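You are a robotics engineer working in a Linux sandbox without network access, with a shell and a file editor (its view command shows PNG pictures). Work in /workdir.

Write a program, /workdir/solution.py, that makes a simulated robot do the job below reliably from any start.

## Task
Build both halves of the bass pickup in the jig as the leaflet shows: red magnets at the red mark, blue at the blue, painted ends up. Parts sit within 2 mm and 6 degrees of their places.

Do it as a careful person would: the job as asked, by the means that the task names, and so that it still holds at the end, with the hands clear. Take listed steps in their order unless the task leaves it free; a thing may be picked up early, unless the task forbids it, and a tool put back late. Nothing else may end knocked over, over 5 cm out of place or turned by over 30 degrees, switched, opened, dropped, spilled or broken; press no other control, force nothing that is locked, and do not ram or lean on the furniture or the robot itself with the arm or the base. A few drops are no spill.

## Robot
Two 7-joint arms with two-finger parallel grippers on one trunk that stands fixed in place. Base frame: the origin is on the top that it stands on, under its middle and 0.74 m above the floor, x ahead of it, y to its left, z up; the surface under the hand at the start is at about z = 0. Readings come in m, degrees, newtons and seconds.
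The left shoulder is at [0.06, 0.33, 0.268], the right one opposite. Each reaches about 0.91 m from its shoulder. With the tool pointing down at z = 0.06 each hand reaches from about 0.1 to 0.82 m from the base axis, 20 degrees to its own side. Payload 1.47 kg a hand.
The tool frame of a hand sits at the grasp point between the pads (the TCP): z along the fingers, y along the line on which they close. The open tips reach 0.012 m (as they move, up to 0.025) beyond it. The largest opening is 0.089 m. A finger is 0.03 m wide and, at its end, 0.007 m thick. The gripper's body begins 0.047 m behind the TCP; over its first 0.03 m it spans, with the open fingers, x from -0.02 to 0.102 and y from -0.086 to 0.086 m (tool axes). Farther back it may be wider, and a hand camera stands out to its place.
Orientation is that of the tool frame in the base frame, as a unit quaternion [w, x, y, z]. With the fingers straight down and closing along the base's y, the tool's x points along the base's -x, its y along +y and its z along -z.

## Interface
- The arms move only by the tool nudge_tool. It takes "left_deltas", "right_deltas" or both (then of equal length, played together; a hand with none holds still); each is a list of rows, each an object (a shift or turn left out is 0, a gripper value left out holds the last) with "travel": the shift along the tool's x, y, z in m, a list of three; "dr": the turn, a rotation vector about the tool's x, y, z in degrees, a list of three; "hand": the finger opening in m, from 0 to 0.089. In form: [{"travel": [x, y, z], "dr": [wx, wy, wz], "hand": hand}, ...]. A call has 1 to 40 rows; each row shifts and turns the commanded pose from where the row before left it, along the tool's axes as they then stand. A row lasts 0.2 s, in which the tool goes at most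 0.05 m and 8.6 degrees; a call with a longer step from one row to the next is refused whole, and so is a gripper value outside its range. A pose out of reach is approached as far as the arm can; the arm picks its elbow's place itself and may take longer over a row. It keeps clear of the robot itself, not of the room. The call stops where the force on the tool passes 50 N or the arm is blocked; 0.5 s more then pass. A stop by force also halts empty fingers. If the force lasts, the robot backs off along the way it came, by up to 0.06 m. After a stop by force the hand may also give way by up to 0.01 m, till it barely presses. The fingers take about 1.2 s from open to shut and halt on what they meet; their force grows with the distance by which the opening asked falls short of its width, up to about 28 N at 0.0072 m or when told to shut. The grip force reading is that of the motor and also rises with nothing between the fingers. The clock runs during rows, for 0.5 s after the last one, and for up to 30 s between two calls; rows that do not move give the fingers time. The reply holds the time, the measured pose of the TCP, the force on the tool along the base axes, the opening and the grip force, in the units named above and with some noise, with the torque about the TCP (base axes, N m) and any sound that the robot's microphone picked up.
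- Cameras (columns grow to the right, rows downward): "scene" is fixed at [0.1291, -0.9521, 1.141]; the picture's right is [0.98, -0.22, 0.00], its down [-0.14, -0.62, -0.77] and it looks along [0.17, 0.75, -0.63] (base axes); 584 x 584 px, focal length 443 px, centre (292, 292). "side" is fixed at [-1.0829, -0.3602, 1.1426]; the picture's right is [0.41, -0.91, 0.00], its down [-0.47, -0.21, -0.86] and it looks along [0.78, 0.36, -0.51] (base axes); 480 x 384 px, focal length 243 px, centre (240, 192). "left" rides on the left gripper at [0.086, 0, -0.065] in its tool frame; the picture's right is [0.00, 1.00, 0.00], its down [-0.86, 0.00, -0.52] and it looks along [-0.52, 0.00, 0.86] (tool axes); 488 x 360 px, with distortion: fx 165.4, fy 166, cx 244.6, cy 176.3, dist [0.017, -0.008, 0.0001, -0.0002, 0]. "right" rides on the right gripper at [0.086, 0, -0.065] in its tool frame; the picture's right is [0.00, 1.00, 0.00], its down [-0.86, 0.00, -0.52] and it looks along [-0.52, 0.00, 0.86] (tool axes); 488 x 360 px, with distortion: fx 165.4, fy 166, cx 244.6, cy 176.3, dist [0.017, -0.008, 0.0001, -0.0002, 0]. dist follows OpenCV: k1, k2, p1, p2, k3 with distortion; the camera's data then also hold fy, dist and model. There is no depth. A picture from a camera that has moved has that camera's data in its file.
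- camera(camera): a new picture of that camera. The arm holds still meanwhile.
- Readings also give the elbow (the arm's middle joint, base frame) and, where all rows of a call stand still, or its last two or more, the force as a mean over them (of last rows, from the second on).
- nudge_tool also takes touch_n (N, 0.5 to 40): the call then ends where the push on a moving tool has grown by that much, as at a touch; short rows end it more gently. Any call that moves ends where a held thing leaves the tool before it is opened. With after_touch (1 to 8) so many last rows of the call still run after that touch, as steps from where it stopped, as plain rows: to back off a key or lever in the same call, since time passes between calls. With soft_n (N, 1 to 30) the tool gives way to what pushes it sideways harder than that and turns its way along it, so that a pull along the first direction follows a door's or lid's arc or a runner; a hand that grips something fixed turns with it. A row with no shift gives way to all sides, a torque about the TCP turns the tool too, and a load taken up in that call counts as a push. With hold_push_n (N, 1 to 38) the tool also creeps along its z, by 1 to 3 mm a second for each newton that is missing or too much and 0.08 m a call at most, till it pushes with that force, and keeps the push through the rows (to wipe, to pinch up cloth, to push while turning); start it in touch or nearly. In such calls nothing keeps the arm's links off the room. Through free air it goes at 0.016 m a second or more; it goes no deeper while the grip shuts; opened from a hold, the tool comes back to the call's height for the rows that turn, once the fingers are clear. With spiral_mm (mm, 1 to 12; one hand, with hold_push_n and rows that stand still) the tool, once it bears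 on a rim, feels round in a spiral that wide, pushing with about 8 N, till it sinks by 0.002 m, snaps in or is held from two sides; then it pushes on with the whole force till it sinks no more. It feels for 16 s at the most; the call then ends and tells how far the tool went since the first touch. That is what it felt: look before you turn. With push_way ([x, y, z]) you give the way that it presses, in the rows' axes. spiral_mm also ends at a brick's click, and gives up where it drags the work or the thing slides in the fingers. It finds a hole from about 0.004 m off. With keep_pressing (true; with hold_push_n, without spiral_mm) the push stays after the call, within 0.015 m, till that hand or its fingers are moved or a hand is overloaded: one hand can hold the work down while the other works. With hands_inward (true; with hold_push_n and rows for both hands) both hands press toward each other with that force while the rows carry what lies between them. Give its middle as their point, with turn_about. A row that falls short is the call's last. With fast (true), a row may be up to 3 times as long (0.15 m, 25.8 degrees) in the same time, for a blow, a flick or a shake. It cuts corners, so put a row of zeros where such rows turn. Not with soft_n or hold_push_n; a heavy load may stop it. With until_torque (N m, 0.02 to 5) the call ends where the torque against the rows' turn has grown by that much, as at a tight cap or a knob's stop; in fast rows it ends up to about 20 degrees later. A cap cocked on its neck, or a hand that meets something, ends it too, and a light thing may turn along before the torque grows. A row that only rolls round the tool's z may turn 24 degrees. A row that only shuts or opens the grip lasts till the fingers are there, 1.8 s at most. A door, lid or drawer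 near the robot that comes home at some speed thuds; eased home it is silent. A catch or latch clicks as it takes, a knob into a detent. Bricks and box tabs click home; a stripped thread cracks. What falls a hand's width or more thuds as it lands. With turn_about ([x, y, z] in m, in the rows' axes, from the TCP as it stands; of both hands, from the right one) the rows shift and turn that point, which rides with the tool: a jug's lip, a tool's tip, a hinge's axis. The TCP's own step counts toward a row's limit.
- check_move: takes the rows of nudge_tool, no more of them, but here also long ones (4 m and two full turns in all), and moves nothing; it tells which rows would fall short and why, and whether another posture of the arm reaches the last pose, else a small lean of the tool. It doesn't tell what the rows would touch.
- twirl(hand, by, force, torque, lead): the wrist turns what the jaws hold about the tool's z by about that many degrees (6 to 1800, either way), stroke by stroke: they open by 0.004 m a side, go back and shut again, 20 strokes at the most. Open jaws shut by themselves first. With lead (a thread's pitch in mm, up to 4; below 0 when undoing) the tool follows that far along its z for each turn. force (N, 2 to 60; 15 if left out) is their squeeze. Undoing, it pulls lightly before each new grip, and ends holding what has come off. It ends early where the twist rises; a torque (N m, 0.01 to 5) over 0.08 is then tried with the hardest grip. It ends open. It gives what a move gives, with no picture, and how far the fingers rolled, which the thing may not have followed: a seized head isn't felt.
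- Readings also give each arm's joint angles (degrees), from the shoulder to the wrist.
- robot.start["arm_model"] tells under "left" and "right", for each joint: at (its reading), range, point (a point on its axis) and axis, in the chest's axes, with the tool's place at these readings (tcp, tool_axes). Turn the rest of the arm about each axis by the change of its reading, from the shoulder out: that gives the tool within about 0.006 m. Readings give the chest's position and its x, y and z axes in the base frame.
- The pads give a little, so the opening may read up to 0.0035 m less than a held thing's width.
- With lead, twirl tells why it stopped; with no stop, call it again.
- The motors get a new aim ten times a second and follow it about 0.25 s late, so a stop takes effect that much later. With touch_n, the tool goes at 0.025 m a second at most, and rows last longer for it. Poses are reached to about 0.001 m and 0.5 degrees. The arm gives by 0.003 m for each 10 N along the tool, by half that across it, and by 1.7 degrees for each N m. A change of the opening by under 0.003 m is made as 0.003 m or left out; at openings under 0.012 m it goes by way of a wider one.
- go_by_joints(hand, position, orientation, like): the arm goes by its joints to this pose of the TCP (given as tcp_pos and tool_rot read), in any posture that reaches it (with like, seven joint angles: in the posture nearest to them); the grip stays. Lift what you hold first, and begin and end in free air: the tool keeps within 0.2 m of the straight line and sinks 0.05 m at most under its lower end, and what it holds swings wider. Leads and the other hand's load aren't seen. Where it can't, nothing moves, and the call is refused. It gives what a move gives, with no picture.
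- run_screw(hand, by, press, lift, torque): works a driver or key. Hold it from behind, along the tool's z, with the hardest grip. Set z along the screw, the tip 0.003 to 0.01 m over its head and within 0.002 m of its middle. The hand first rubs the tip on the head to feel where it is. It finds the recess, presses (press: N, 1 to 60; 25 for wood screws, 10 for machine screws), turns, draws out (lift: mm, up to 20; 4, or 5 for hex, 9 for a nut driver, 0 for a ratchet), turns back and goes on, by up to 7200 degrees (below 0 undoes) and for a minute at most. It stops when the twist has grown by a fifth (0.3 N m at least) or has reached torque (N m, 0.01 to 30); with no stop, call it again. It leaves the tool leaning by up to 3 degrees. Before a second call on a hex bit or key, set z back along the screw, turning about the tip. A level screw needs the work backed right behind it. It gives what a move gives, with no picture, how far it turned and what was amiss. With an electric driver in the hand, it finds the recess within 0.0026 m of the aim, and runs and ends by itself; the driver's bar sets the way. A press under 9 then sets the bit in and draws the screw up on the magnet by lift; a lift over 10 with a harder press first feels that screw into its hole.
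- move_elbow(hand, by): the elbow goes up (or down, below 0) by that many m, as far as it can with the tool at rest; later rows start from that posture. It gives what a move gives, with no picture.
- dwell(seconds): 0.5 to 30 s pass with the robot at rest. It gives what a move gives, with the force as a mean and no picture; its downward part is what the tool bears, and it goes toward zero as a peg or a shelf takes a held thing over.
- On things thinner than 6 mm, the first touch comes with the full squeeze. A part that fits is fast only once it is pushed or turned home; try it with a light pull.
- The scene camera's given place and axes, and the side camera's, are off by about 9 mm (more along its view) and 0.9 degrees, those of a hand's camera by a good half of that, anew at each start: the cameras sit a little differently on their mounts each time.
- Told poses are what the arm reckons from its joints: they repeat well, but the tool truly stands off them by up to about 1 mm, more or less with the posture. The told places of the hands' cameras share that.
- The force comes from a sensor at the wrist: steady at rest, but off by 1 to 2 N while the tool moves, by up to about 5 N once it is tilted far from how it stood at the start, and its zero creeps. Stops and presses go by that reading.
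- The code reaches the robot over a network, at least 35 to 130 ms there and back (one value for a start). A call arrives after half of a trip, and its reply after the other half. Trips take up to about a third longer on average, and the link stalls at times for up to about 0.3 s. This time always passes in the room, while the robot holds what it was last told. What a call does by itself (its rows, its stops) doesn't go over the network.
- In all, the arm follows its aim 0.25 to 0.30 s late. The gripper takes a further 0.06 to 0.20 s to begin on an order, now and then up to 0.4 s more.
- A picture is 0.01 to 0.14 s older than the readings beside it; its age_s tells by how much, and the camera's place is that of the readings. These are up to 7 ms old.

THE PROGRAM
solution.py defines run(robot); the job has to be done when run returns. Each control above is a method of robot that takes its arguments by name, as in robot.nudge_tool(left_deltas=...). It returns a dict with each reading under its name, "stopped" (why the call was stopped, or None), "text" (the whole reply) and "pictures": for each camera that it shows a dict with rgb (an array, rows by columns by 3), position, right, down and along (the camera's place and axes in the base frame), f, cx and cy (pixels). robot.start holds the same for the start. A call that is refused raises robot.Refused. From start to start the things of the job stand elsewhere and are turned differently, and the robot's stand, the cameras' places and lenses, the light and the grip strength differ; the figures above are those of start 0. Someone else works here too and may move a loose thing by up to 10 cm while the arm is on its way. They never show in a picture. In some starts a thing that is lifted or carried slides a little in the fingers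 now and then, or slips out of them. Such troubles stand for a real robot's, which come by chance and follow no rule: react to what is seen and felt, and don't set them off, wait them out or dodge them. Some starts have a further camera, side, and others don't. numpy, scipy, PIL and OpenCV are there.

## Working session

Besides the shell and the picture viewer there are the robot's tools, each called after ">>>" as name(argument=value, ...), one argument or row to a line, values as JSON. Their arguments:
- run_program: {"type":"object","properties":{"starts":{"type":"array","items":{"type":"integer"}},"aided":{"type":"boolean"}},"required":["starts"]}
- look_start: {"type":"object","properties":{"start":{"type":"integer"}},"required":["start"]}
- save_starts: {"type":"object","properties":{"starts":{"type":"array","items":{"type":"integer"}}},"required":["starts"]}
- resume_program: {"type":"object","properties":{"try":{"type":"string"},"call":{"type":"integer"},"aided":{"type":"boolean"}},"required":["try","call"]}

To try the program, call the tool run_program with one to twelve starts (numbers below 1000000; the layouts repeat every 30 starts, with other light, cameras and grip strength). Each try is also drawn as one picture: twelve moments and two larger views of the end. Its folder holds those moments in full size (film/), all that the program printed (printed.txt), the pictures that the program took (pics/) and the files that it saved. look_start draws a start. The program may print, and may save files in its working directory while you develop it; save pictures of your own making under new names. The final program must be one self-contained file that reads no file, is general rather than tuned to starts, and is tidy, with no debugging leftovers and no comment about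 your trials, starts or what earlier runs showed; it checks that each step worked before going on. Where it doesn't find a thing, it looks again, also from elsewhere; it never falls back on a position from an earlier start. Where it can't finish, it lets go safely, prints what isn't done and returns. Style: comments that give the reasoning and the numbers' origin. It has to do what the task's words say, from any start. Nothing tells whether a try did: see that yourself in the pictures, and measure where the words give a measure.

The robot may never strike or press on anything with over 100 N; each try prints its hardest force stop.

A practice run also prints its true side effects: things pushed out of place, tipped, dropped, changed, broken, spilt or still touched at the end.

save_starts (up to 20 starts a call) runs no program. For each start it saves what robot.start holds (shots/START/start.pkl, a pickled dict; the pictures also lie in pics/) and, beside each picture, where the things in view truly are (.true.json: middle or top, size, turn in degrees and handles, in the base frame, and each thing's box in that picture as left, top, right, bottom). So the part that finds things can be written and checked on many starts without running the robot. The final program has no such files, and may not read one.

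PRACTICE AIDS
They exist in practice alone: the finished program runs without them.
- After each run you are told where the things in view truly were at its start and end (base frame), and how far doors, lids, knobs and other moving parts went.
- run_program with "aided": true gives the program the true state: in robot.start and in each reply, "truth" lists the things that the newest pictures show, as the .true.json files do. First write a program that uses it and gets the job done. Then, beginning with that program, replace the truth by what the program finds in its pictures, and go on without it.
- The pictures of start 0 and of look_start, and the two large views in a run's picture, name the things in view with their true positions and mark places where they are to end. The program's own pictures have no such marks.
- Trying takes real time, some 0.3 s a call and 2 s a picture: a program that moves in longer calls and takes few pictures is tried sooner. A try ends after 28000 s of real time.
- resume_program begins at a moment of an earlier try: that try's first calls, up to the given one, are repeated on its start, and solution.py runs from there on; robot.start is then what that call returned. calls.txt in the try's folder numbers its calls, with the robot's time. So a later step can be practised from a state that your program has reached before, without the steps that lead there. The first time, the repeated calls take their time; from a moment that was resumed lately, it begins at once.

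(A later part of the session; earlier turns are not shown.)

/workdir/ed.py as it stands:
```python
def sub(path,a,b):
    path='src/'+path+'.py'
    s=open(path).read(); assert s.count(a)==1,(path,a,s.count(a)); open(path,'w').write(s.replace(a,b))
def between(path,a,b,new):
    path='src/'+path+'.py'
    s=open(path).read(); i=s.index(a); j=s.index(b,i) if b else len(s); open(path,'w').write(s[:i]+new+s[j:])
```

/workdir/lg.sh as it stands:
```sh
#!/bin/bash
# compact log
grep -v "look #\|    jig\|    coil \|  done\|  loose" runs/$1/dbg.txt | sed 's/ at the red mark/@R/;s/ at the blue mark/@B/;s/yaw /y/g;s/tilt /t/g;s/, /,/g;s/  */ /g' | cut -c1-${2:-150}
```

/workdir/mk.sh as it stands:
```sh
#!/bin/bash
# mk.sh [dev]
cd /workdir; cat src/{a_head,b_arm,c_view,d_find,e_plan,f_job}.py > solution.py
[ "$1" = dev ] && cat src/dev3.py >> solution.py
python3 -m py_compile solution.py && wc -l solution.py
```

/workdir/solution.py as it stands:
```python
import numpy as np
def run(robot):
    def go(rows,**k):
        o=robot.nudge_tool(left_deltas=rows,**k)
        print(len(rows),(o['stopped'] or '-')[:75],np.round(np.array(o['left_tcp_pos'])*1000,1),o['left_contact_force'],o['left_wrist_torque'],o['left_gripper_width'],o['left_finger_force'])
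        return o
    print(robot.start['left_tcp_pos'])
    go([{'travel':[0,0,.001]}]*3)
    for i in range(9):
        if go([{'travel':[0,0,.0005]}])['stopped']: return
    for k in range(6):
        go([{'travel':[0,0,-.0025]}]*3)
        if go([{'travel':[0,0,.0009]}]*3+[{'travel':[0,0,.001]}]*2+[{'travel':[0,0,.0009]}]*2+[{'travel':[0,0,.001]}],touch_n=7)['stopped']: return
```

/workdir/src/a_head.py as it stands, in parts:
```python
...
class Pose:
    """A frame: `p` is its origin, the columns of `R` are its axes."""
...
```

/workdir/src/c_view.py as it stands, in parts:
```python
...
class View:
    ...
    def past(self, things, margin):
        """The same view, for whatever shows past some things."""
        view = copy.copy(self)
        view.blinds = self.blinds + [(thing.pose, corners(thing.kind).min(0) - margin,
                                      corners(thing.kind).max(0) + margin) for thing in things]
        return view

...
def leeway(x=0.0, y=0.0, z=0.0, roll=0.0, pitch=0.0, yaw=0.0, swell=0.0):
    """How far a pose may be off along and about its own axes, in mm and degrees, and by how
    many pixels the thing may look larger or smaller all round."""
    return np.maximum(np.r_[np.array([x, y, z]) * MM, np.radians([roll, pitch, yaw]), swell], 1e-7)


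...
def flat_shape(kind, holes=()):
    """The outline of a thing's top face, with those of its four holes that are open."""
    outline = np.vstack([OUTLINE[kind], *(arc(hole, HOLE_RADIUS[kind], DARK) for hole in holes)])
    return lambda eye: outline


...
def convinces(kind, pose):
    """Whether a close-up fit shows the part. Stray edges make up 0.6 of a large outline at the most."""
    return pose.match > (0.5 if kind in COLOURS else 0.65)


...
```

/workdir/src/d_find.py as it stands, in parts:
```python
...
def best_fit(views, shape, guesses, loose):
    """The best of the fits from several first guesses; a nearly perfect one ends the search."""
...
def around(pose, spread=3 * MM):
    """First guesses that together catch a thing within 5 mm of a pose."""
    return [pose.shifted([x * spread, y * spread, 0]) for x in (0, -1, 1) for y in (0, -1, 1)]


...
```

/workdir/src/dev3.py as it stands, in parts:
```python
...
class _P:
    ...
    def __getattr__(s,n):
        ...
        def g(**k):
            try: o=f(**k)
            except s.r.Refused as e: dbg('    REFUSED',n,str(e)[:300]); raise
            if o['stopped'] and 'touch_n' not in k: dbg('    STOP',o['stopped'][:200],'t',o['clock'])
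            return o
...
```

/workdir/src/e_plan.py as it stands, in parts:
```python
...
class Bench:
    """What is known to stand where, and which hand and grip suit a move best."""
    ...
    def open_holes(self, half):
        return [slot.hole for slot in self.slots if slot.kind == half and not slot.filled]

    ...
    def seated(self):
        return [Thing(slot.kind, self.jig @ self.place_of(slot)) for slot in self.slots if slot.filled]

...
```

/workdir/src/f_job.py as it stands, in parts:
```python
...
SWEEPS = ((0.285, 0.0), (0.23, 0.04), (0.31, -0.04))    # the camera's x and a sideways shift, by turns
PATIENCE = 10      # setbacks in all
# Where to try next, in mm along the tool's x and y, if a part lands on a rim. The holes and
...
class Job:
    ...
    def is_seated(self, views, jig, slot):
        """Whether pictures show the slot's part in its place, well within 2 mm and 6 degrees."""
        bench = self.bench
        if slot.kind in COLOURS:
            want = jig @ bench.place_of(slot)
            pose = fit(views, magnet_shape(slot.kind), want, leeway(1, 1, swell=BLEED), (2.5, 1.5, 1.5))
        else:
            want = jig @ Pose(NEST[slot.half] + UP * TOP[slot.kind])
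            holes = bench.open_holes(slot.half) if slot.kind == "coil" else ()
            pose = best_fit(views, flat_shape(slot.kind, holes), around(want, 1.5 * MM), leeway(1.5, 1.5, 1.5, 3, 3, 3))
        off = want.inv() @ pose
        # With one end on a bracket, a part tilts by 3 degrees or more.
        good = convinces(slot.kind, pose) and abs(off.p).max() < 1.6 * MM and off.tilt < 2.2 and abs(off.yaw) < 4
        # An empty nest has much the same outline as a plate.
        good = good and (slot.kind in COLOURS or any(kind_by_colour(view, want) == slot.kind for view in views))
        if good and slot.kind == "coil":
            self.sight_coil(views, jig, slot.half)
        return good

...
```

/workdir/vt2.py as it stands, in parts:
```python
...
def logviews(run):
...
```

```bash
cd /workdir && ./mk.sh dev && cat > t26.py <<'E'
from vt2 import *
for run in sys.argv[1:]:
    V=logviews(run); i=0; arms={}
    while i<len(V)-1:
        a,b=V[i],V[i+1]
        if a.tag in('seat','audit') and b.tag==a.tag:
            i+=2; b.arm=a.arm
            B=Bench([]); B.jig=a.jig; B.coils=a.coils
            for s,f in zip(B.slots,a.st['filled']): s.filled=f
            views=[v.past(B.seated(),2*MM) for v in(a,b)]
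            jig=best_fit(views,flat_shape('jig'),around(B.jig),leeway(3,3,1,.3,.3,2))
            half=min(COLOURS,key=lambda h:np.linalg.norm((jig(NEST[h])-a.tool([.025,0,0]))[:2]))
            top=[s for s in B.slots if s.half==half and s.filled]
            if not top or top[-1].kind in COLOURS: continue
            s=top[-1]; want=jig@Pose(NEST[half]+UP*TOP[s.kind]); holes=B.open_holes(half) if s.kind=='coil' else ()
            p=best_fit([a,b],flat_shape(s.kind,holes),around(want,1.5*MM),leeway(1.5,1.5,1.5,3,3,3)); off=want.inv()@p
            print(run,a.i,a.tag,s.kind,(off.p*1000).round(1),'lift mm',(off.R[2,:2]*SIZE[s.kind][:2]*1000).round(1),'m %.2f'%p.match)
        else: i+=1
E
python3 t26.py 033_start47 033_start1 033_start3 033_start28
```

```text
1836 solution.py
033_start47 25 seat plate [-0.1  0.3  0.3] lift mm [-0.5  0.8] m 1.00
033_start47 29 seat plate [-0.9  0.2 -0.2] lift mm [-1.3  0.4] m 0.99
033_start47 33 seat coil [-0.8 -0.2 -0.7] lift mm [ 0.4 -0.5] m 0.95
033_start47 37 seat coil [-0.7  0.2 -0.4] lift mm [0.2 0. ] m 0.93
033_start47 80 seat cover [-0.2 -0.8 -0.1] lift mm [-0.2  0.5] m 1.00
033_start47 84 seat cover [ 0.4 -0.2 -0.8] lift mm [ 0.6 -0.7] m 0.98
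033_start47 86 audit cover [-0.3 -0.6  0.4] lift mm [0.2 0.5] m 0.97
033_start47 88 audit cover [-0.6 -0.1  0.5] lift mm [-0.4 -0.1] m 1.00
033_start1 16 seat plate [0.3 0.4 0.7] lift mm [-0.2  0.1] m 0.98
033_start1 21 seat plate [-0.9  0.5 -0.5] lift mm [-1.3  0.5] m 0.88
033_start1 25 seat coil [-0.7  0.4 -0.6] lift mm [ 0.4 -0.5] m 0.93
033_start1 31 seat coil [1.8 0.5 1. ] lift mm [ 3.6 -0.4] m 0.92
033_start1 41 audit coil [-0.2  0.4 -0.3] lift mm [-0.1 -0.4] m 0.98
033_start1 43 audit coil [2.3 0.6 1.4] lift mm [ 3.3 -0.3] m 1.00
033_start1 45 audit coil [2.  0.4 1.2] lift mm [ 3.8 -0.5] m 0.96
033_start1 49 seat coil [-0.4 -0.2 -0.1] lift mm [ 0.6 -0.4] m 0.98
033_start1 91 seat cover [ 0.2 -0.5 -0. ] lift mm [ 0.  -0.6] m 1.00
033_start1 95 seat cover [-0.5  0.1 -0.1] lift mm [-0.4  0.7] m 1.00
033_start1 97 audit cover [ 0.2 -0.8  0.2] lift mm [-0.9 -0.7] m 0.99
033_start1 99 audit cover [-0.2  0.   0.5] lift mm [ 0.2 -0.6] m 0.99
033_start3 16 seat plate [0.1 0.1 0.6] lift mm [-0.4 -0.5] m 0.98
033_start3 20 seat plate [-0.2 -0.1  0.4] lift mm [-0.9 -0.7] m 0.94
033_start3 24 seat coil [-0.5  0.  -0.4] lift mm [ 0.1 -0.4] m 0.97
033_start3 28 seat coil [-0.1  0.1 -0.1] lift mm [ 0.1 -0.3] m 0.98
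033_start3 64 seat cover [-0.8  0.5 -0.1] lift mm [-0.3  0.6] m 1.00
033_start3 68 seat cover [-0.6  0.5  0.1] lift mm [-0.1  0.7] m 1.00
033_start3 70 audit cover [-0.5  0.1  0.1] lift mm [-1.5 -0.7] m 0.99
033_start3 72 audit cover [-0.3  0.3  0.3] lift mm [0.4 0.1] m 0.96
033_start28 16 seat plate [-0.1  0.3 -0.1] lift mm [-0.2 -0. ] m 1.00
033_start28 20 seat plate [-0.3 -0.  -0.1] lift mm [-0.1 -0.1] m 1.00
033_start28 24 seat coil [-0.3  0.3 -0.3] lift mm [-0.2 -0.2] m 0.97
033_start28 28 seat coil [-0.3  0.9 -0.3] lift mm [-0.6  0.1] m 0.95
033_start28 69 seat cover [-0.8  0.7 -0.3] lift mm [-0.4  0.6] m 0.99
033_start28 73 seat cover [-1.1  0.8  0. ] lift mm [-0.1  0.3] m 1.00
033_start28 75 audit cover [-0.5  0.6 -0. ] lift mm [-0.7  0.1] m 0.98
033_start28 77 audit cover [-0.9  0.7  0. ] lift mm [-0.2 -0.1] m 0.98
```

```bash
cd /workdir && cat > e2.py <<'E'
from ed import *
sub('f_job','''        # With one end on a bracket, a part tilts by 3 degrees or more.
        good = convinces(slot.kind, pose) and abs(off.p).max() < 1.6 * MM and off.tilt < 2.2 and abs(off.yaw) < 4
''','''        lift = abs(off.R[2, :2] * SIZE[slot.kind][:2]).max()        # an end or side on a bracket stands 3 mm high
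        good = convinces(slot.kind, pose) and abs(off.p).max() < 1.6 * MM and lift < 2.2 * MM and abs(off.yaw) < 4
''')
sub('f_job','PATIENCE = 10      # setbacks in all','PATIENCE = 20       # setbacks in all')
sub('dev3',"if o['stopped'] and 'touch_n' not in k:","if o['stopped'] and 'changed by as much' not in o['stopped']:")
E
python3 e2.py && ./mk.sh dev
```

```text
1836 solution.py
```

>>> run_program(
  starts=[62,64,66,67,68,69],
  aided=true,
)

```text
start 62: the program ran to its end; ended at 710 s after 662 calls; force stops 0; side effects: none; picture: runs/037_start62/film.png
truly, at the start (base frame, m): pickup jig middle [0.26, -0.208, 0.012], turned 21.0 degrees; brass base plate middle [0.259, 0.08, 0.017], turned -87.0 degrees; wound coil middle [0.309, 0.19, 0.008], turned -90.0 degrees; pickup cover middle [0.389, 0.141, 0.012], turned 156.0 degrees; north pole magnet middle [0.252, -0.343, 0.01], turned 152.0 degrees; north pole magnet middle [0.284, -0.384, 0.022], turned -90.0 degrees; north pole magnet middle [0.336, -0.416, 0.022], turned -90.0 degrees; north pole magnet middle [0.365, -0.44, 0.01], turned -46.0 degrees; brass base plate middle [0.259, -0.01, 0.017], turned -92.0 degrees; wound coil middle [0.411, 0.063, 0.016], turned 16.0 degrees; pickup cover middle [0.378, -0.065, 0.012], turned 180.0 degrees; south pole magnet middle [0.365, -0.329, 0.01], turned -123.0 degrees; south pole magnet middle [0.336, -0.384, 0.022], turned -90.0 degrees; south pole magnet middle [0.252, -0.447, 0.01], turned 145.0 degrees; south pole magnet middle [0.284, -0.448, 0.022], turned -90.0 degrees; pickup leaflet middle [0.534, -0.192, 0.133], turned -90.0 degrees
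truly, at the end (base frame, m): pickup jig middle [0.26, -0.208, 0.012], turned 21.0 degrees; wound coil middle [0.214, -0.202, 0.028], turned -159.0 degrees; pickup cover middle [0.305, -0.214, 0.031], turned 21.0 degrees; north pole magnet middle [0.22, -0.199, 0.03], turned -177.0 degrees; north pole magnet middle [0.197, -0.208, 0.03], turned -84.0 degrees; north pole magnet middle [0.209, -0.204, 0.03], turned -101.0 degrees; north pole magnet middle [0.231, -0.195, 0.03], turned -25.0 degrees; wound coil middle [0.305, -0.214, 0.028], turned -159.0 degrees; pickup cover middle [0.214, -0.201, 0.031], turned 21.0 degrees; south pole magnet middle [0.322, -0.208, 0.03], turned 74.0 degrees; south pole magnet middle [0.3, -0.216, 0.03], turned -85.0 degrees; south pole magnet middle [0.311, -0.212, 0.03], turned 142.0 degrees; south pole magnet middle [0.288, -0.22, 0.03], turned 96.0 degrees
truly, parts that move: brown shipping carton back wall turns from 90 (shut) to 0 (open) degrees: 178 at the start, 178 to 178 on the way, 178 at the end; brown shipping carton back top flap turns from 90 (shut) to 0 (open) degrees: 0 at the start, 0 to 0 on the way, 0 at the end; brown shipping carton back bottom flap turns from 90 (shut) to 0 (open) degrees: 0 at the start, 0 to 0 on the way, 0 at the end
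a part has slipped out of the left hand; looking again
nothing was found for a coil at the blue mark; looking again
Both halves are built.

start 64: the program ran to its end; ended at 634 s after 629 calls; force stops 0; side effects: none; picture: runs/037_start64/film.png
truly, at the start (base frame, m): pickup jig middle [0.255, -0.036, 0.012], turned -58.0 degrees; brass base plate middle [0.259, 0.23, 0.017], turned -87.0 degrees; wound coil middle [0.323, 0.23, 0.016], turned -94.0 degrees; pickup cover middle [0.307, 0.312, 0.007], turned 172.0 degrees; north pole magnet middle [0.288, -0.202, 0.022], turned -94.0 degrees; north pole magnet middle [0.245, -0.243, 0.004], turned -56.0 degrees; north pole magnet middle [0.335, -0.27, 0.022], turned -94.0 degrees; north pole magnet middle [0.333, -0.301, 0.022], turned -94.0 degrees; brass base plate middle [0.259, 0.14, 0.017], turned -92.0 degrees; wound coil middle [0.326, 0.155, 0.016], turned 98.0 degrees; pickup cover middle [0.387, 0.14, 0.015], turned -96.0 degrees; south pole magnet middle [0.34, -0.206, 0.022], turned -94.0 degrees; south pole magnet middle [0.368, -0.194, 0.01], turned 26.0 degrees; south pole magnet middle [0.24, -0.275, 0.004], turned -63.0 degrees; south pole magnet middle [0.284, -0.325, 0.01], turned 77.0 degrees; pickup leaflet middle [0.558, -0.024, 0.133], turned -86.0 degrees
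truly, at the end (base frame, m): pickup jig middle [0.255, -0.036, 0.012], turned -58.0 degrees; wound coil middle [0.258, -0.082, 0.028], turned -58.0 degrees; pickup cover middle [0.252, 0.01, 0.031], turned 123.0 degrees; north pole magnet middle [0.242, 0.025, 0.03], turned -87.0 degrees; north pole magnet middle [0.262, -0.006, 0.03], turned 39.0 degrees; north pole magnet middle [0.249, 0.015, 0.03], turned -87.0 degrees; north pole magnet middle [0.255, 0.005, 0.03], turned -88.0 degrees; brass base plate middle [0.252, 0.01, 0.019], turned 122.0 degrees; wound coil middle [0.252, 0.01, 0.028], turned 123.0 degrees; pickup cover middle [0.259, -0.082, 0.031], turned -57.0 degrees; south pole magnet middle [0.248, -0.067, 0.03], turned -83.0 degrees; south pole magnet middle [0.255, -0.077, 0.03], turned -27.0 degrees; south pole magnet middle [0.268, -0.097, 0.03], turned -13.0 degrees; south pole magnet middle [0.261, -0.087, 0.03], turned 98.0 degrees
Both halves are built.

start 66: the program ran to its end; ended at 756 s after 688 calls; force stops 0; side effects: none; picture: runs/037_start66/film.png
truly, at the start (base frame, m): pickup jig middle [0.241, -0.106, 0.012], turned -109.0 degrees; brass base plate middle [0.209, 0.18, 0.017], turned -87.0 degrees; wound coil middle [0.273, 0.18, 0.016], turned -94.0 degrees; pickup cover middle [0.277, 0.264, 0.007], turned 157.0 degrees; north pole magnet middle [0.203, -0.281, 0.01], turned -41.0 degrees; north pole magnet middle [0.234, -0.284, 0.022], turned -90.0 degrees; north pole magnet middle [0.316, -0.297, 0.01], turned -67.0 degrees; north pole magnet middle [0.271, -0.379, 0.01], turned -26.0 degrees; brass base plate middle [0.209, 0.09, 0.017], turned -92.0 degrees; wound coil middle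 [0.273, 0.09, 0.016], turned -85.0 degrees; pickup cover middle [0.336, 0.105, 0.015], turned -149.0 degrees; south pole magnet middle [0.286, -0.252, 0.022], turned -90.0 degrees; south pole magnet middle [0.286, -0.284, 0.022], turned -90.0 degrees; south pole magnet middle [0.234, -0.316, 0.022], turned -90.0 degrees; south pole magnet middle [0.186, -0.341, 0.004], turned 90.0 degrees; pickup leaflet middle [0.484, -0.126, 0.133], turned -91.0 degrees
truly, at the end (base frame, m): pickup jig middle [0.241, -0.106, 0.012], turned -109.0 degrees; wound coil middle [0.275, -0.075, 0.028], turned -109.0 degrees; pickup cover middle [0.275, -0.075, 0.031], turned 70.0 degrees; north pole magnet middle [0.281, -0.058, 0.03], turned -31.0 degrees; brass base plate middle [0.275, -0.075, 0.019], turned -109.0 degrees; wound coil middle [0.208, -0.136, 0.028], turned -109.0 degrees; pickup cover middle [0.208, -0.136, 0.031], turned -109.0 degrees
a part has slipped out of the right hand; looking again
Both halves are built.

start 67: the program ran to its end; ended at 486 s after 520 calls; force stops 0; side effects: none; picture: runs/037_start67/film.png
truly, at the start (base frame, m): pickup jig middle [0.244, -0.047, 0.012], turned 79.0 degrees; brass base plate middle [0.259, 0.23, 0.017], turned -87.0 degrees; wound coil middle [0.303, 0.317, 0.008], turned 129.0 degrees; pickup cover middle [0.388, 0.259, 0.015], turned -177.0 degrees; north pole magnet middle [0.284, -0.202, 0.022], turned -90.0 degrees; north pole magnet middle [0.284, -0.234, 0.022], turned -90.0 degrees; north pole magnet middle [0.363, -0.276, 0.01], turned 82.0 degrees; north pole magnet middle [0.336, -0.298, 0.022], turned -90.0 degrees; brass base plate middle [0.259, 0.14, 0.017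], turned -92.0 degrees; wound coil middle [0.323, 0.14, 0.016], turned -85.0 degrees; pickup cover middle [0.387, 0.14, 0.015], turned -96.0 degrees; south pole magnet middle [0.345, -0.174, 0.01], turned 38.0 degrees; south pole magnet middle [0.336, -0.234, 0.022], turned -90.0 degrees; south pole magnet middle [0.284, -0.266, 0.022], turned -90.0 degrees; south pole magnet middle [0.284, -0.298, 0.022], turned -90.0 degrees; pickup leaflet middle [0.559, -0.118, 0.133], turned -85.0 degrees
truly, at the end (base frame, m): pickup jig middle [0.244, -0.047, 0.012], turned 79.0 degrees; wound coil middle [0.273, -0.012, 0.028], turned 79.0 degrees; pickup cover middle [0.215, -0.083, 0.031], turned -101.0 degrees; north pole magnet middle [0.213, -0.089, 0.03], turned -86.0 degrees; north pole magnet middle [0.211, -0.1, 0.03], turned -41.0 degrees; north pole magnet middle [0.218, -0.065, 0.03], turned 144.0 degrees; north pole magnet middle [0.216, -0.077, 0.03], turned -144.0 degrees; wound coil middle [0.215, -0.082, 0.028], turned -101.0 degrees; pickup cover middle [0.273, -0.012, 0.031], turned -101.0 degrees; south pole magnet middle [0.277, 0.006, 0.03], turned 44.0 degrees; south pole magnet middle [0.272, -0.017, 0.03], turned -86.0 degrees; south pole magnet middle [0.27, -0.029, 0.03], turned -86.0 degrees; south pole magnet middle [0.275, -0.006, 0.03], turned -87.0 degrees
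Both halves are built.

start 68: the program ran to its end; ended at 577 s after 537 calls; force stops 0; side effects: none; picture: runs/037_start68/film.png
truly, at the start (base frame, m): pickup jig middle [0.257, -0.1, 0.012], turned 13.0 degrees; brass base plate middle [0.209, 0.18, 0.017], turned -87.0 degrees; wound coil middle [0.312, 0.29, 0.008], turned 94.0 degrees; pickup cover middle [0.263, 0.267, 0.007], turned 87.0 degrees; north pole magnet middle [0.234, -0.252, 0.022], turned -90.0 degrees; north pole magnet middle [0.203, -0.271, 0.01], turned -89.0 degrees; north pole magnet middle [0.315, -0.306, 0.01], turned 174.0 degrees; north pole magnet middle [0.286, -0.348, 0.022], turned -90.0 degrees; brass base plate middle [0.209, 0.09, 0.017], turned -92.0 degrees; wound coil middle [0.273, 0.09, 0.016], turned -85.0 degrees; pickup cover middle [0.337, 0.09, 0.015], turned -96.0 degrees; south pole magnet middle [0.286, -0.252, 0.022], turned -90.0 degrees; south pole magnet middle [0.316, -0.281, 0.01], turned 24.0 degrees; south pole magnet middle [0.205, -0.32, 0.01], turned -166.0 degrees; south pole magnet middle [0.234, -0.348, 0.022], turned -90.0 degrees; pickup leaflet middle [0.489, -0.036, 0.133], turned -90.0 degrees
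truly, at the end (base frame, m): pickup jig middle [0.257, -0.1, 0.012], turned 13.0 degrees; wound coil middle [0.301, -0.112, 0.028], turned 13.0 degrees; pickup cover middle [0.3, -0.112, 0.031], turned 13.0 degrees; north pole magnet middle [0.207, -0.089, 0.03], turned -135.0 degrees; north pole magnet middle [0.219, -0.086, 0.03], turned -59.0 degrees; north pole magnet middle [0.231, -0.084, 0.03], turned 162.0 degrees; north pole magnet middle [0.196, -0.091, 0.03], turned -108.0 degrees; brass base plate middle [0.213, -0.087, 0.019], turned -167.0 degrees; wound coil middle [0.214, -0.088, 0.028], turned -168.0 degrees; pickup cover middle [0.214, -0.088, 0.031], turned -167.0 degrees; south pole magnet middle [0.283, -0.117, 0.03], turned -93.0 degrees; south pole magnet middle [0.295, -0.113, 0.03], turned 28.0 degrees; south pole magnet middle [0.318, -0.109, 0.03], turned -152.0 degrees; south pole magnet middle [0.306, -0.111, 0.03], turned -124.0 degrees
Both halves are built.

start 69: the program ran to its end; ended at 231 s after 250 calls; force stops 3, the hardest at 52 N; side effects: none; picture: runs/037_start69/film.png
truly, at the start (base frame, m): pickup jig middle [0.288, -0.26, 0.012], turned -172.0 degrees; brass base plate middle [0.259, 0.03, 0.017], turned -87.0 degrees; wound coil middle [0.337, 0.068, 0.016], turned -89.0 degrees; pickup cover middle [0.25, 0.135, 0.007], turned 148.0 degrees; north pole magnet middle [0.284, -0.402, 0.022], turned -90.0 degrees; north pole magnet middle [0.284, -0.434, 0.022], turned -90.0 degrees; north pole magnet middle [0.336, -0.466, 0.022], turned -90.0 degrees; north pole magnet middle [0.336, -0.498, 0.022], turned -90.0 degrees; brass base plate middle [0.259, -0.06, 0.017], turned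 -92.0 degrees; wound coil middle [0.323, -0.06, 0.016], turned -85.0 degrees; pickup cover middle [0.387, -0.06, 0.015], turned -96.0 degrees; south pole magnet middle [0.363, -0.428, 0.01], turned 140.0 degrees; south pole magnet middle [0.336, -0.434, 0.022], turned -90.0 degrees; south pole magnet middle [0.257, -0.46, 0.01], turned 79.0 degrees; pickup leaflet middle [0.556, -0.172, 0.133], turned -89.0 degrees; coil board middle [0.325, -0.015, 0.008], turned -90.0 degrees
truly, at the end (base frame, m): pickup jig middle [0.288, -0.26, 0.012], turned -172.0 degrees; brass base plate middle [0.33, -0.276, 0.019], turned -172.0 degrees; wound coil middle [0.337, 0.068, 0.016], turned -89.0 degrees; pickup cover middle [0.25, 0.135, 0.007], turned 148.0 degrees; brass base plate middle [0.329, -0.219, 0.019], turned -171.0 degrees; wound coil middle [0.323, -0.06, 0.016], turned -85.0 degrees; pickup cover middle [0.387, -0.06, 0.015], turned -96.0 degrees; south pole magnet middle [0.363, -0.428, 0.01], turned 140.0 degrees; south pole magnet middle [0.257, -0.46, 0.01], turned 79.0 degrees
the left arm was stopped in row 1 (left hand): the force on the tool passed its limit at 50 N (the readings are from after the stop); looking again
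the left arm was stopped in row 1 (left hand): the force on the tool passed its limit at 50 N (the readings are from after the stop); looking again
the left arm has no posture for [ 0.297 -0.321  0.16 ]; looking again
the left arm has no posture for [ 0.377 -0.321  0.16 ]; looking again
the left arm has no posture for [ 0.352 -0.321  0.16 ]; looking again
the left arm has no posture for [ 0.297 -0.321  0.16 ]; looking again
the left arm has no posture for [ 0.377 -0.321  0.16 ]; looking again
the left arm has no posture for [ 0.352 -0.321  0.16 ]; looking again
the left arm has no posture for [ 0.297 -0.321  0.16 ]; looking again
the left arm has no posture for [ 0.377 -0.321  0.16 ]; looking again
the left arm has no posture for [ 0.352 -0.321  0.16 ]; looking again
the left arm has no posture for [ 0.297 -0.321  0.16 ]; looking again
the left arm has no posture for [ 0.377 -0.321  0.16 ]; looking again
the left arm has no posture for [ 0.352 -0.321  0.16 ]; looking again
the left arm has no posture for [ 0.297 -0.321  0.16 ]; looking again
the left arm has no posture for [ 0.377 -0.321  0.16 ]; looking again
the left arm has no posture for [ 0.352 -0.321  0.16 ]; looking again
the left arm has no posture for [ 0.297 -0.321  0.16 ]; looking again
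the left arm has no posture for [ 0.377 -0.321  0.16 ]; looking again
the left arm has no posture for [ 0.352 -0.321  0.16 ]; looking again
Not done: a plate at the blue mark; a coil at the red mark; a coil at the blue mark; a red magnet at the red mark; a red magnet at the red mark; a red magnet at the red mark; a red magnet at the red mark; a blue magnet at the blue mark; a blue magnet at the blue mark; a blue magnet at the blue mark; a blue magnet at the blue mark; a cover at the red mark; a cover at the blue mark
```

```bash
cd /workdir; grep -v "  loose" runs/037_start69/dbg.txt | cut -c1-190 | sed -n 14,75p
```

```text
    POSTURE right [-132.0, 3.0, 0.0, 101.0, -0.0, 75.0, -62.0] [-121.0, 3.0, -11.0, 101.0, 0.0, 76.0, -62.0]
  look #11 calibrate t 68
  look #12 calibrate t 72
  look #13 calibrate t 77
  cal left [-2.5, -2.4, 7.7] [ 0.46  0.01 -0.09] [287.4, -260.6, 18.0] yaw -171.9 tilt 0.0 m 1.00 s 0.95
  done audit
  done recover
PLAN a plate at the red mark  left plate cost 0.4 drawback 0.0 [258.9, 29.2, 17.5] yaw 92.9 tilt 0.0 m 1.00 s 1.00 real 107
  look #14 take t 95
    part [258.9, 28.6, 18.2] yaw 92.9 tilt 0.0 m 1.00 s 1.00 TRUE d [-0.1, -1.4, 0.2] yaw -87.0 tilt 0
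    feel False short [-0.2, 0.1, 0.1] p [258.8, 28.8, 39.3] f [0.1, 0.2, 0.1] w 37.7
    grip p [258.4, 28.8, 39.4] f [-1.3, 0.2, 0.5] w 26.0
    held [0.2, 0.0, 21.1] yaw 180.0 tilt 0.0
  done take
  look #15 try_in t 109
    load [0.0, -0.2, 20.9] yaw -179.9 tilt 0.3 m 0.97 blind TRUE d [-1.9, -0.3, 0.4] yaw -172.0 tilt 0
    jig [287.3, -260.8, 17.8] yaw -171.9 tilt 0.1 m 0.99 s 0.78
    settle miss [-0.1, -0.1, -0.1] 0.08
    feel True short [0.4, -0.4, -5.2] p [329.8, -277.3, 45.4] f [-0.4, 0.6, 0.3] w 26.0
    TRY plate 0 False
  look #16 try_in t 114
    load [-0.0, -0.0, 21.0] yaw -179.9 tilt 0.3 m 0.97 blind TRUE d [-1.4, -0.7, -0.2] yaw -172.0 tilt 0
    jig [287.3, -260.4, 17.9] yaw -171.9 tilt 0.2 m 1.00 s 0.80
    settle miss [-0.1, -0.3, 0.2] -0.10
    feel True short [0.5, -0.0, -4.5] p [329.6, -276.8, 44.9] f [-0.4, 1.1, -0.3] w 26.0
    TRY plate 1 False
  look #17 try_in t 122
    load [-0.1, -0.2, 21.0] yaw -179.8 tilt 0.3 m 0.95 blind TRUE d [-2.1, -0.1, 0.1] yaw -172.0 tilt 0
    jig [287.2, -260.8, 17.8] yaw -172.0 tilt 0.1 m 0.99 s 0.78
    settle miss [-0.3, -0.1, 0.2] 0.01
    feel False short [0.1, -0.1, -2.9] p [328.9, -277.1, 43.3] f [-0.9, 2.6, 3.6] w 26.0
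    TRY plate 2 True
    grip p [328.8, -276.8, 44.4] f [0.0, 0.2, 0.2] w 32.8
  look #18 seat t 130
  look #19 seat t 132
    jig [287.3, -260.3, 17.5] yaw -172.2 tilt 0.3 m 1.00 s 0.91
    seated a plate at the red mark True off [-0.2, 0.1, 0.2] yaw 0.3 tilt 0.7 m 0.97 s 1.00 TRUE d [0.1, -0.8, -0.1] yaw -172.0 tilt 0
  done seat
PLAN a plate at the blue mark  left plate cost 0.9 drawback 0.0 [258.5, -60.0, 16.4] yaw 88.1 tilt 0.0 m 1.00 s 0.67 real 187
  look #20 take t 137
    part [258.8, -61.2, 18.6] yaw 87.8 tilt 0.0 m 1.00 s 1.00 TRUE d [-0.2, -1.2, 0.6] yaw -92.0 tilt 0
    feel False short [0.2, 0.0, -0.0] p [258.8, -61.4, 39.7] f [0.2, 0.2, -0.1] w 37.9
    grip p [258.8, -61.4, 39.8] f [0.2, 0.1, -0.1] w 26.0
    held [-0.1, 0.0, 21.1] yaw 180.0 tilt 0.0
  done take
  look #21 try_in t 150
    load [-0.2, 0.1, 21.8] yaw 179.9 tilt 0.2 m 0.95 blind TRUE d [-0.2, -0.1, -0.0] yaw 8.0 tilt 0
    jig [287.5, -260.5, 17.8] yaw -171.8 tilt 0.3 m 1.00 s 0.80
    settle miss [-0.0, -0.3, -0.3] 0.03
    STOP stopped in row 8 (left hand): the force on the tool passed its limit at 52 N (the readings are from after the stop); the commanded pose is now the measured one t 153.9
    feel True short [0.2, -0.1, -2.9] p [245.0, -243.9, 43.9] f [0.9, -0.2, 1.5] w 26.0
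    TRY plate 0 True
    STOP stopped in row 1 (left hand): the force on the tool passed its limit at 50 N (the readings are from after the stop); the commanded pose is now the measured one t 155.0
  !! seat the left arm was stopped in row 1 (left hand): the force on the tool passed its limit at 50 N (the readings are from after the stop)
    STOP stopped in row 1 (left hand): the force on the tool passed its limit at 50 N (the readings are from after the stop); the commanded pose is now the measured one t 155.8
  !! recover the left arm was stopped in row 1 (left hand): the force on the tool passed its limit at 50 N (the readings are from after the stop)
    grip p [245.1, -243.2, 109.5] f [0.2, 0.3, -0.4] w 26.0
  look #22 recover t 164
    OOR the left arm has no posture for [ 0.297 -0.321  0.16 ] [297.2, -320.8, 160.0] yaw 180.0 tilt 15.0 [58.0, 31.0, 4.0, 86.0, 12.0, 71.0, -123.0]
  !! recover the left arm has no posture for [ 0.297 -0.321  0.16 ]
    grip p [297.0, -200.9, 159.8] f [0.0, 0.3, -0.3] w 26.0
  look #23 recover t 167
```

```bash
cd /workdir && for s in 62 64 66 67 68; do echo "=== $s"; ./lg.sh 037_start$s 150 | grep "seated.*False\|TRY .*False\|!!\|END\|OOR\|REF\|STOP\|ASIDE" ; done; echo; ./lg.sh 037_start62 150 | grep -v "settle\|held \[\|TRY .* 0 True\|grip p\|POSTURE" | sed -n 1,45p; grep "loose c" runs/037_start62/dbg.txt
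```

```text
=== 62
 STOP stopped (left hand): the held thing left the tool; the commanded pose is now the measured one t 102.0
 !! seat a part has slipped out of the left hand
 TRY blue 0 False
 TRY blue 1 False
 TRY blue 2 False
END real 1039
=== 64
PLAN a red magnet@R ASIDE left red cost 3.4 drawback 2.0 [237.0,-248.2,4.0] y33.5 t90.0 m 0.72 s 1.00 real 446
PLAN a blue magnet@B ASIDE left blue cost 2.3 drawback 0.0 [230.8,-278.7,4.0] y25.6 t90.0 m 0.67 s 1.00 real 681
END real 944
=== 66
 TRY red 0 False
PLAN a blue magnet@B ASIDE left blue cost 8.2 drawback 3.8 [175.8,-340.0,4.0] y-0.4 t90.0 m 0.81 s 1.00 real 666
 STOP stopped (right hand): the held thing left the tool; the commanded pose is now the measured one t 561.9
 !! seat a part has slipped out of the right hand
END real 1112
=== 67
END real 731
=== 68
 TRY plate 0 False
END real 851

 cal right [0.1,1.0,-13.6] [-0.25 -0.59 -0.24] [259.9,-207.8,18.0] y20.9 t0.0 m 1.00 s 1.00
 cal left [0.4,-3.1,3.4] [ 0.54 -0.27 -0.24] [260.6,-207.7,18.0] y21.2 t0.0 m 1.00 s 1.00
PLAN a plate@R left plate cost 0.4 drawback 0.0 [259.0,80.2,18.0] y93.3 t0.0 m 1.00 s 1.00 real 105
 part [259.2,79.1,18.4] y92.8 t0.0 m 1.00 s 1.00 TRUE d [0.2,-0.9,0.4] y-87.0 t0
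 feel False short [-0.1,0.3,0.1] p [258.9,79.1,39.4] f [0.1,0.2,0.4] w 37.6
 STOP stopped (left hand): the held thing left the tool; the commanded pose is now the measured one t 102.0
 !! seat a part has slipped out of the left hand
PLAN a plate@R left plate cost 1.2 drawback 0.0 [259.1,-9.7,17.0] y-92.1 t0.0 real 222
 part [259.6,-9.0,17.8] y-91.7 t0.0 m 1.00 s 1.00 TRUE d [0.6,1.0,-0.2] y-92.0 t0
 feel False short [0.2,-0.2,0.4] p [259.4,-8.8,38.5] f [-0.2,0.3,0.3] w 38.0
 load [-0.0,0.3,20.8] y-180.0 t0.3 m 0.90 blind TRUE d [0.7,-0.0,-0.7] y-159.0 t0
 feel False short [0.1,0.5,-3.6] p [215.7,-201.8,43.3] f [-0.6,3.0,6.2] w 25.8
 seated a plate@R True off [-0.7,0.2,-0.2] y0.5 t1.0 m 0.92 s 1.00 TRUE d [0.6,0.6,-0.6] y-159.0 t0
PLAN a plate@B left plate cost 0.3 drawback 0.0 [258.6,81.1,17.9] y-86.2 t0.0 real 316
 part [259.1,81.6,18.1] y-86.3 t0.0 m 1.00 s 1.00 TRUE d [0.1,0.6,0.1] y-86.0 t0
 feel False short [0.0,0.3,0.3] p [259.4,81.6,38.9] f [0.0,0.4,0.1] w 38.0
 load [-1.6,0.2,21.7] y-180.0 t0.1 m 0.95 blind TRUE d [1.4,0.5,0.2] y-159.0 t0
 feel False short [-0.7,-0.1,-1.6] p [307.1,-212.9,43.1] f [-2.8,1.4,4.4] w 25.8
 seated a plate@B True off [-0.3,0.1,0.2] y-0.2 t0.6 m 0.93 s 1.00 TRUE d [0.9,0.2,0.1] y-159.0 t0
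PLAN a coil@R left coil cost 0.6 drawback 0.0 [308.7,190.4,15.4] y-90.0 t0.0 real 366
 part [309.5,189.9,14.8] y-90.0 t0.0 m 0.95 s 1.00 TRUE d [0.5,-0.1,-1.2] y-90.0 t0
 feel False short [0.2,0.2,0.6] p [309.7,190.1,29.3] f [0.2,0.2,0.3] w 38.0
 load [-0.1,0.4,14.2] y-179.9 t0.0 m 0.95 blind TRUE d [0.6,-0.3,-1.2] y-159.0 t0
 feel False short [-0.4,0.6,-2.3] p [215.2,-202.3,49.2] f [-0.2,1.5,3.6] w 25.8
 seated a coil@R True off [0.2,-0.0,0.3] y-0.2 t2.4 m 0.96 s 1.00 TRUE d [0.9,-0.5,0.5] y-159.0 t0
 seated a coil@R True off [-0.2,-0.1,0.7] y0.2 t2.2 m 0.99 s 1.00 TRUE d [-1.0,-1.2,1.1] y-159.0 t0
 seated a plate@B True off [0.2,0.0,0.4] y-0.2 t1.6 m 0.98 s 1.00 TRUE d [0.1,-0.3,0.7] y-159.0 t0
PLAN a coil@B right coil cost 1.4 drawback 0.0 [410.3,63.7,23.7] y16.4 t0.0 m 0.98 s 1.00 real 500
 part [411.0,63.1,23.3] y16.0 t0.0 m 1.00 s 1.00 TRUE d [0.0,0.1,-0.7] y16.0 t0
 feel False short [-0.3,-0.1,-0.3] p [411.4,63.1,38.7] f [0.7,0.0,-0.3] w 37.6
 load [0.2,0.1,15.1] y-179.9 t0.0 m 0.94 blind TRUE d [-0.5,-0.5,-0.4] y-159.0 t0
 feel True short [1.0,-0.1,-3.7] p [306.1,-213.6,52.9] f [0.3,-0.6,-0.3] w 25.8
 seated a coil@B True off [-0.0,0.0,-0.0] y-0.1 t1.1 m 0.99 s 0.98 TRUE d [-0.1,-0.9,-0.2] y-159.0 t0
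PLAN a red magnet@R right red cost 3.1 drawback 3.0 [283.6,-384.1,32.0] y-165.0 t0.0 real 568
 part [284.1,-383.9,32.0] y-165.0 t0.0 m 1.00 s 1.00 TRUE d [0.1,0.1,-0.0] y-90.0 t0
 feel False short [0.1,0.2,0.0] p [279.3,-385.3,49.5] f [0.1,-0.1,-0.2] w 17.5
 load [8.4,0.0,16.1] y180.0 t12.0 m 0.67 blind TRUE d [0.3,-0.8,-0.2] y-84.0 t0
 feel False short [-0.3,-0.1,0.2] p [192.9,-210.1,67.4] f [0.1,0.4,-0.6] w 7.6
 seated a red magnet@R True off [-0.1,0.2,0.0] y0.0 t0.0 m 1.00 s 1.00 TRUE d [0.2,0.0,0.0] y-84.0 t0
PLAN a red magnet@R right red cost 3.1 drawback 3.0 [335.8,-416.1,32.0] y-150.0 t0.0 real 602
 part [335.9,-415.7,32.0] y-150.0 t0.0 m 1.00 s 1.00 TRUE d [-0.1,0.3,-0.0] y-90.0 t0
 feel False short [-0.3,-0.3,-0.4] p [331.2,-418.1,50.0] f [0.1,0.2,-0.5] w 17.9
 load [8.8,0.2,16.5] y180.0 t12.0 m 0.62 blind TRUE d [0.7,0.2,-0.5] y-100.0 t1
 feel False short [0.3,-0.1,0.1] p [204.2,-205.5,68.0] f [0.0,0.0,-0.3] w 8.0
 seated a red magnet@R True off [0.3,-0.0,0.0] y-0.0 t0.0 m 1.00 s 1.00 TRUE d [-0.3,0.0,-0.0] y-101.0 t0
  loose coil [410.6, 63.6, 23.9] yaw 16.5 tilt 0.0 m 0.97 s 1.00
  loose coil [308.2, 190.2, 15.3] yaw 89.9 tilt 0.0 m 0.92 s 1.00
  loose cover [388.7, 142.9, 18.3] yaw 155.7 tilt 10.7 m 0.99 s 0.95
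  loose cover [377.1, -67.1, 18.5] yaw -0.7 tilt 0.0 m 0.95 s 0.67
  loose coil [308.7, 190.4, 15.4] yaw 90.0 tilt 0.0 m 0.88 s 1.00
  loose cover [389.0, 142.9, 18.2] yaw 155.9 tilt 10.7 m 0.91 s 1.00
  loose coil [410.3, 63.7, 23.7] yaw 16.4 tilt 0.0 m 0.98 s 1.00
  loose cover [388.5, 143.0, 18.3] yaw 155.7 tilt 10.5 m 0.98 s 1.00
  loose cover [377.7, -66.8, 18.5] yaw 0.1 tilt 19.3 m 0.96 s 0.99
```

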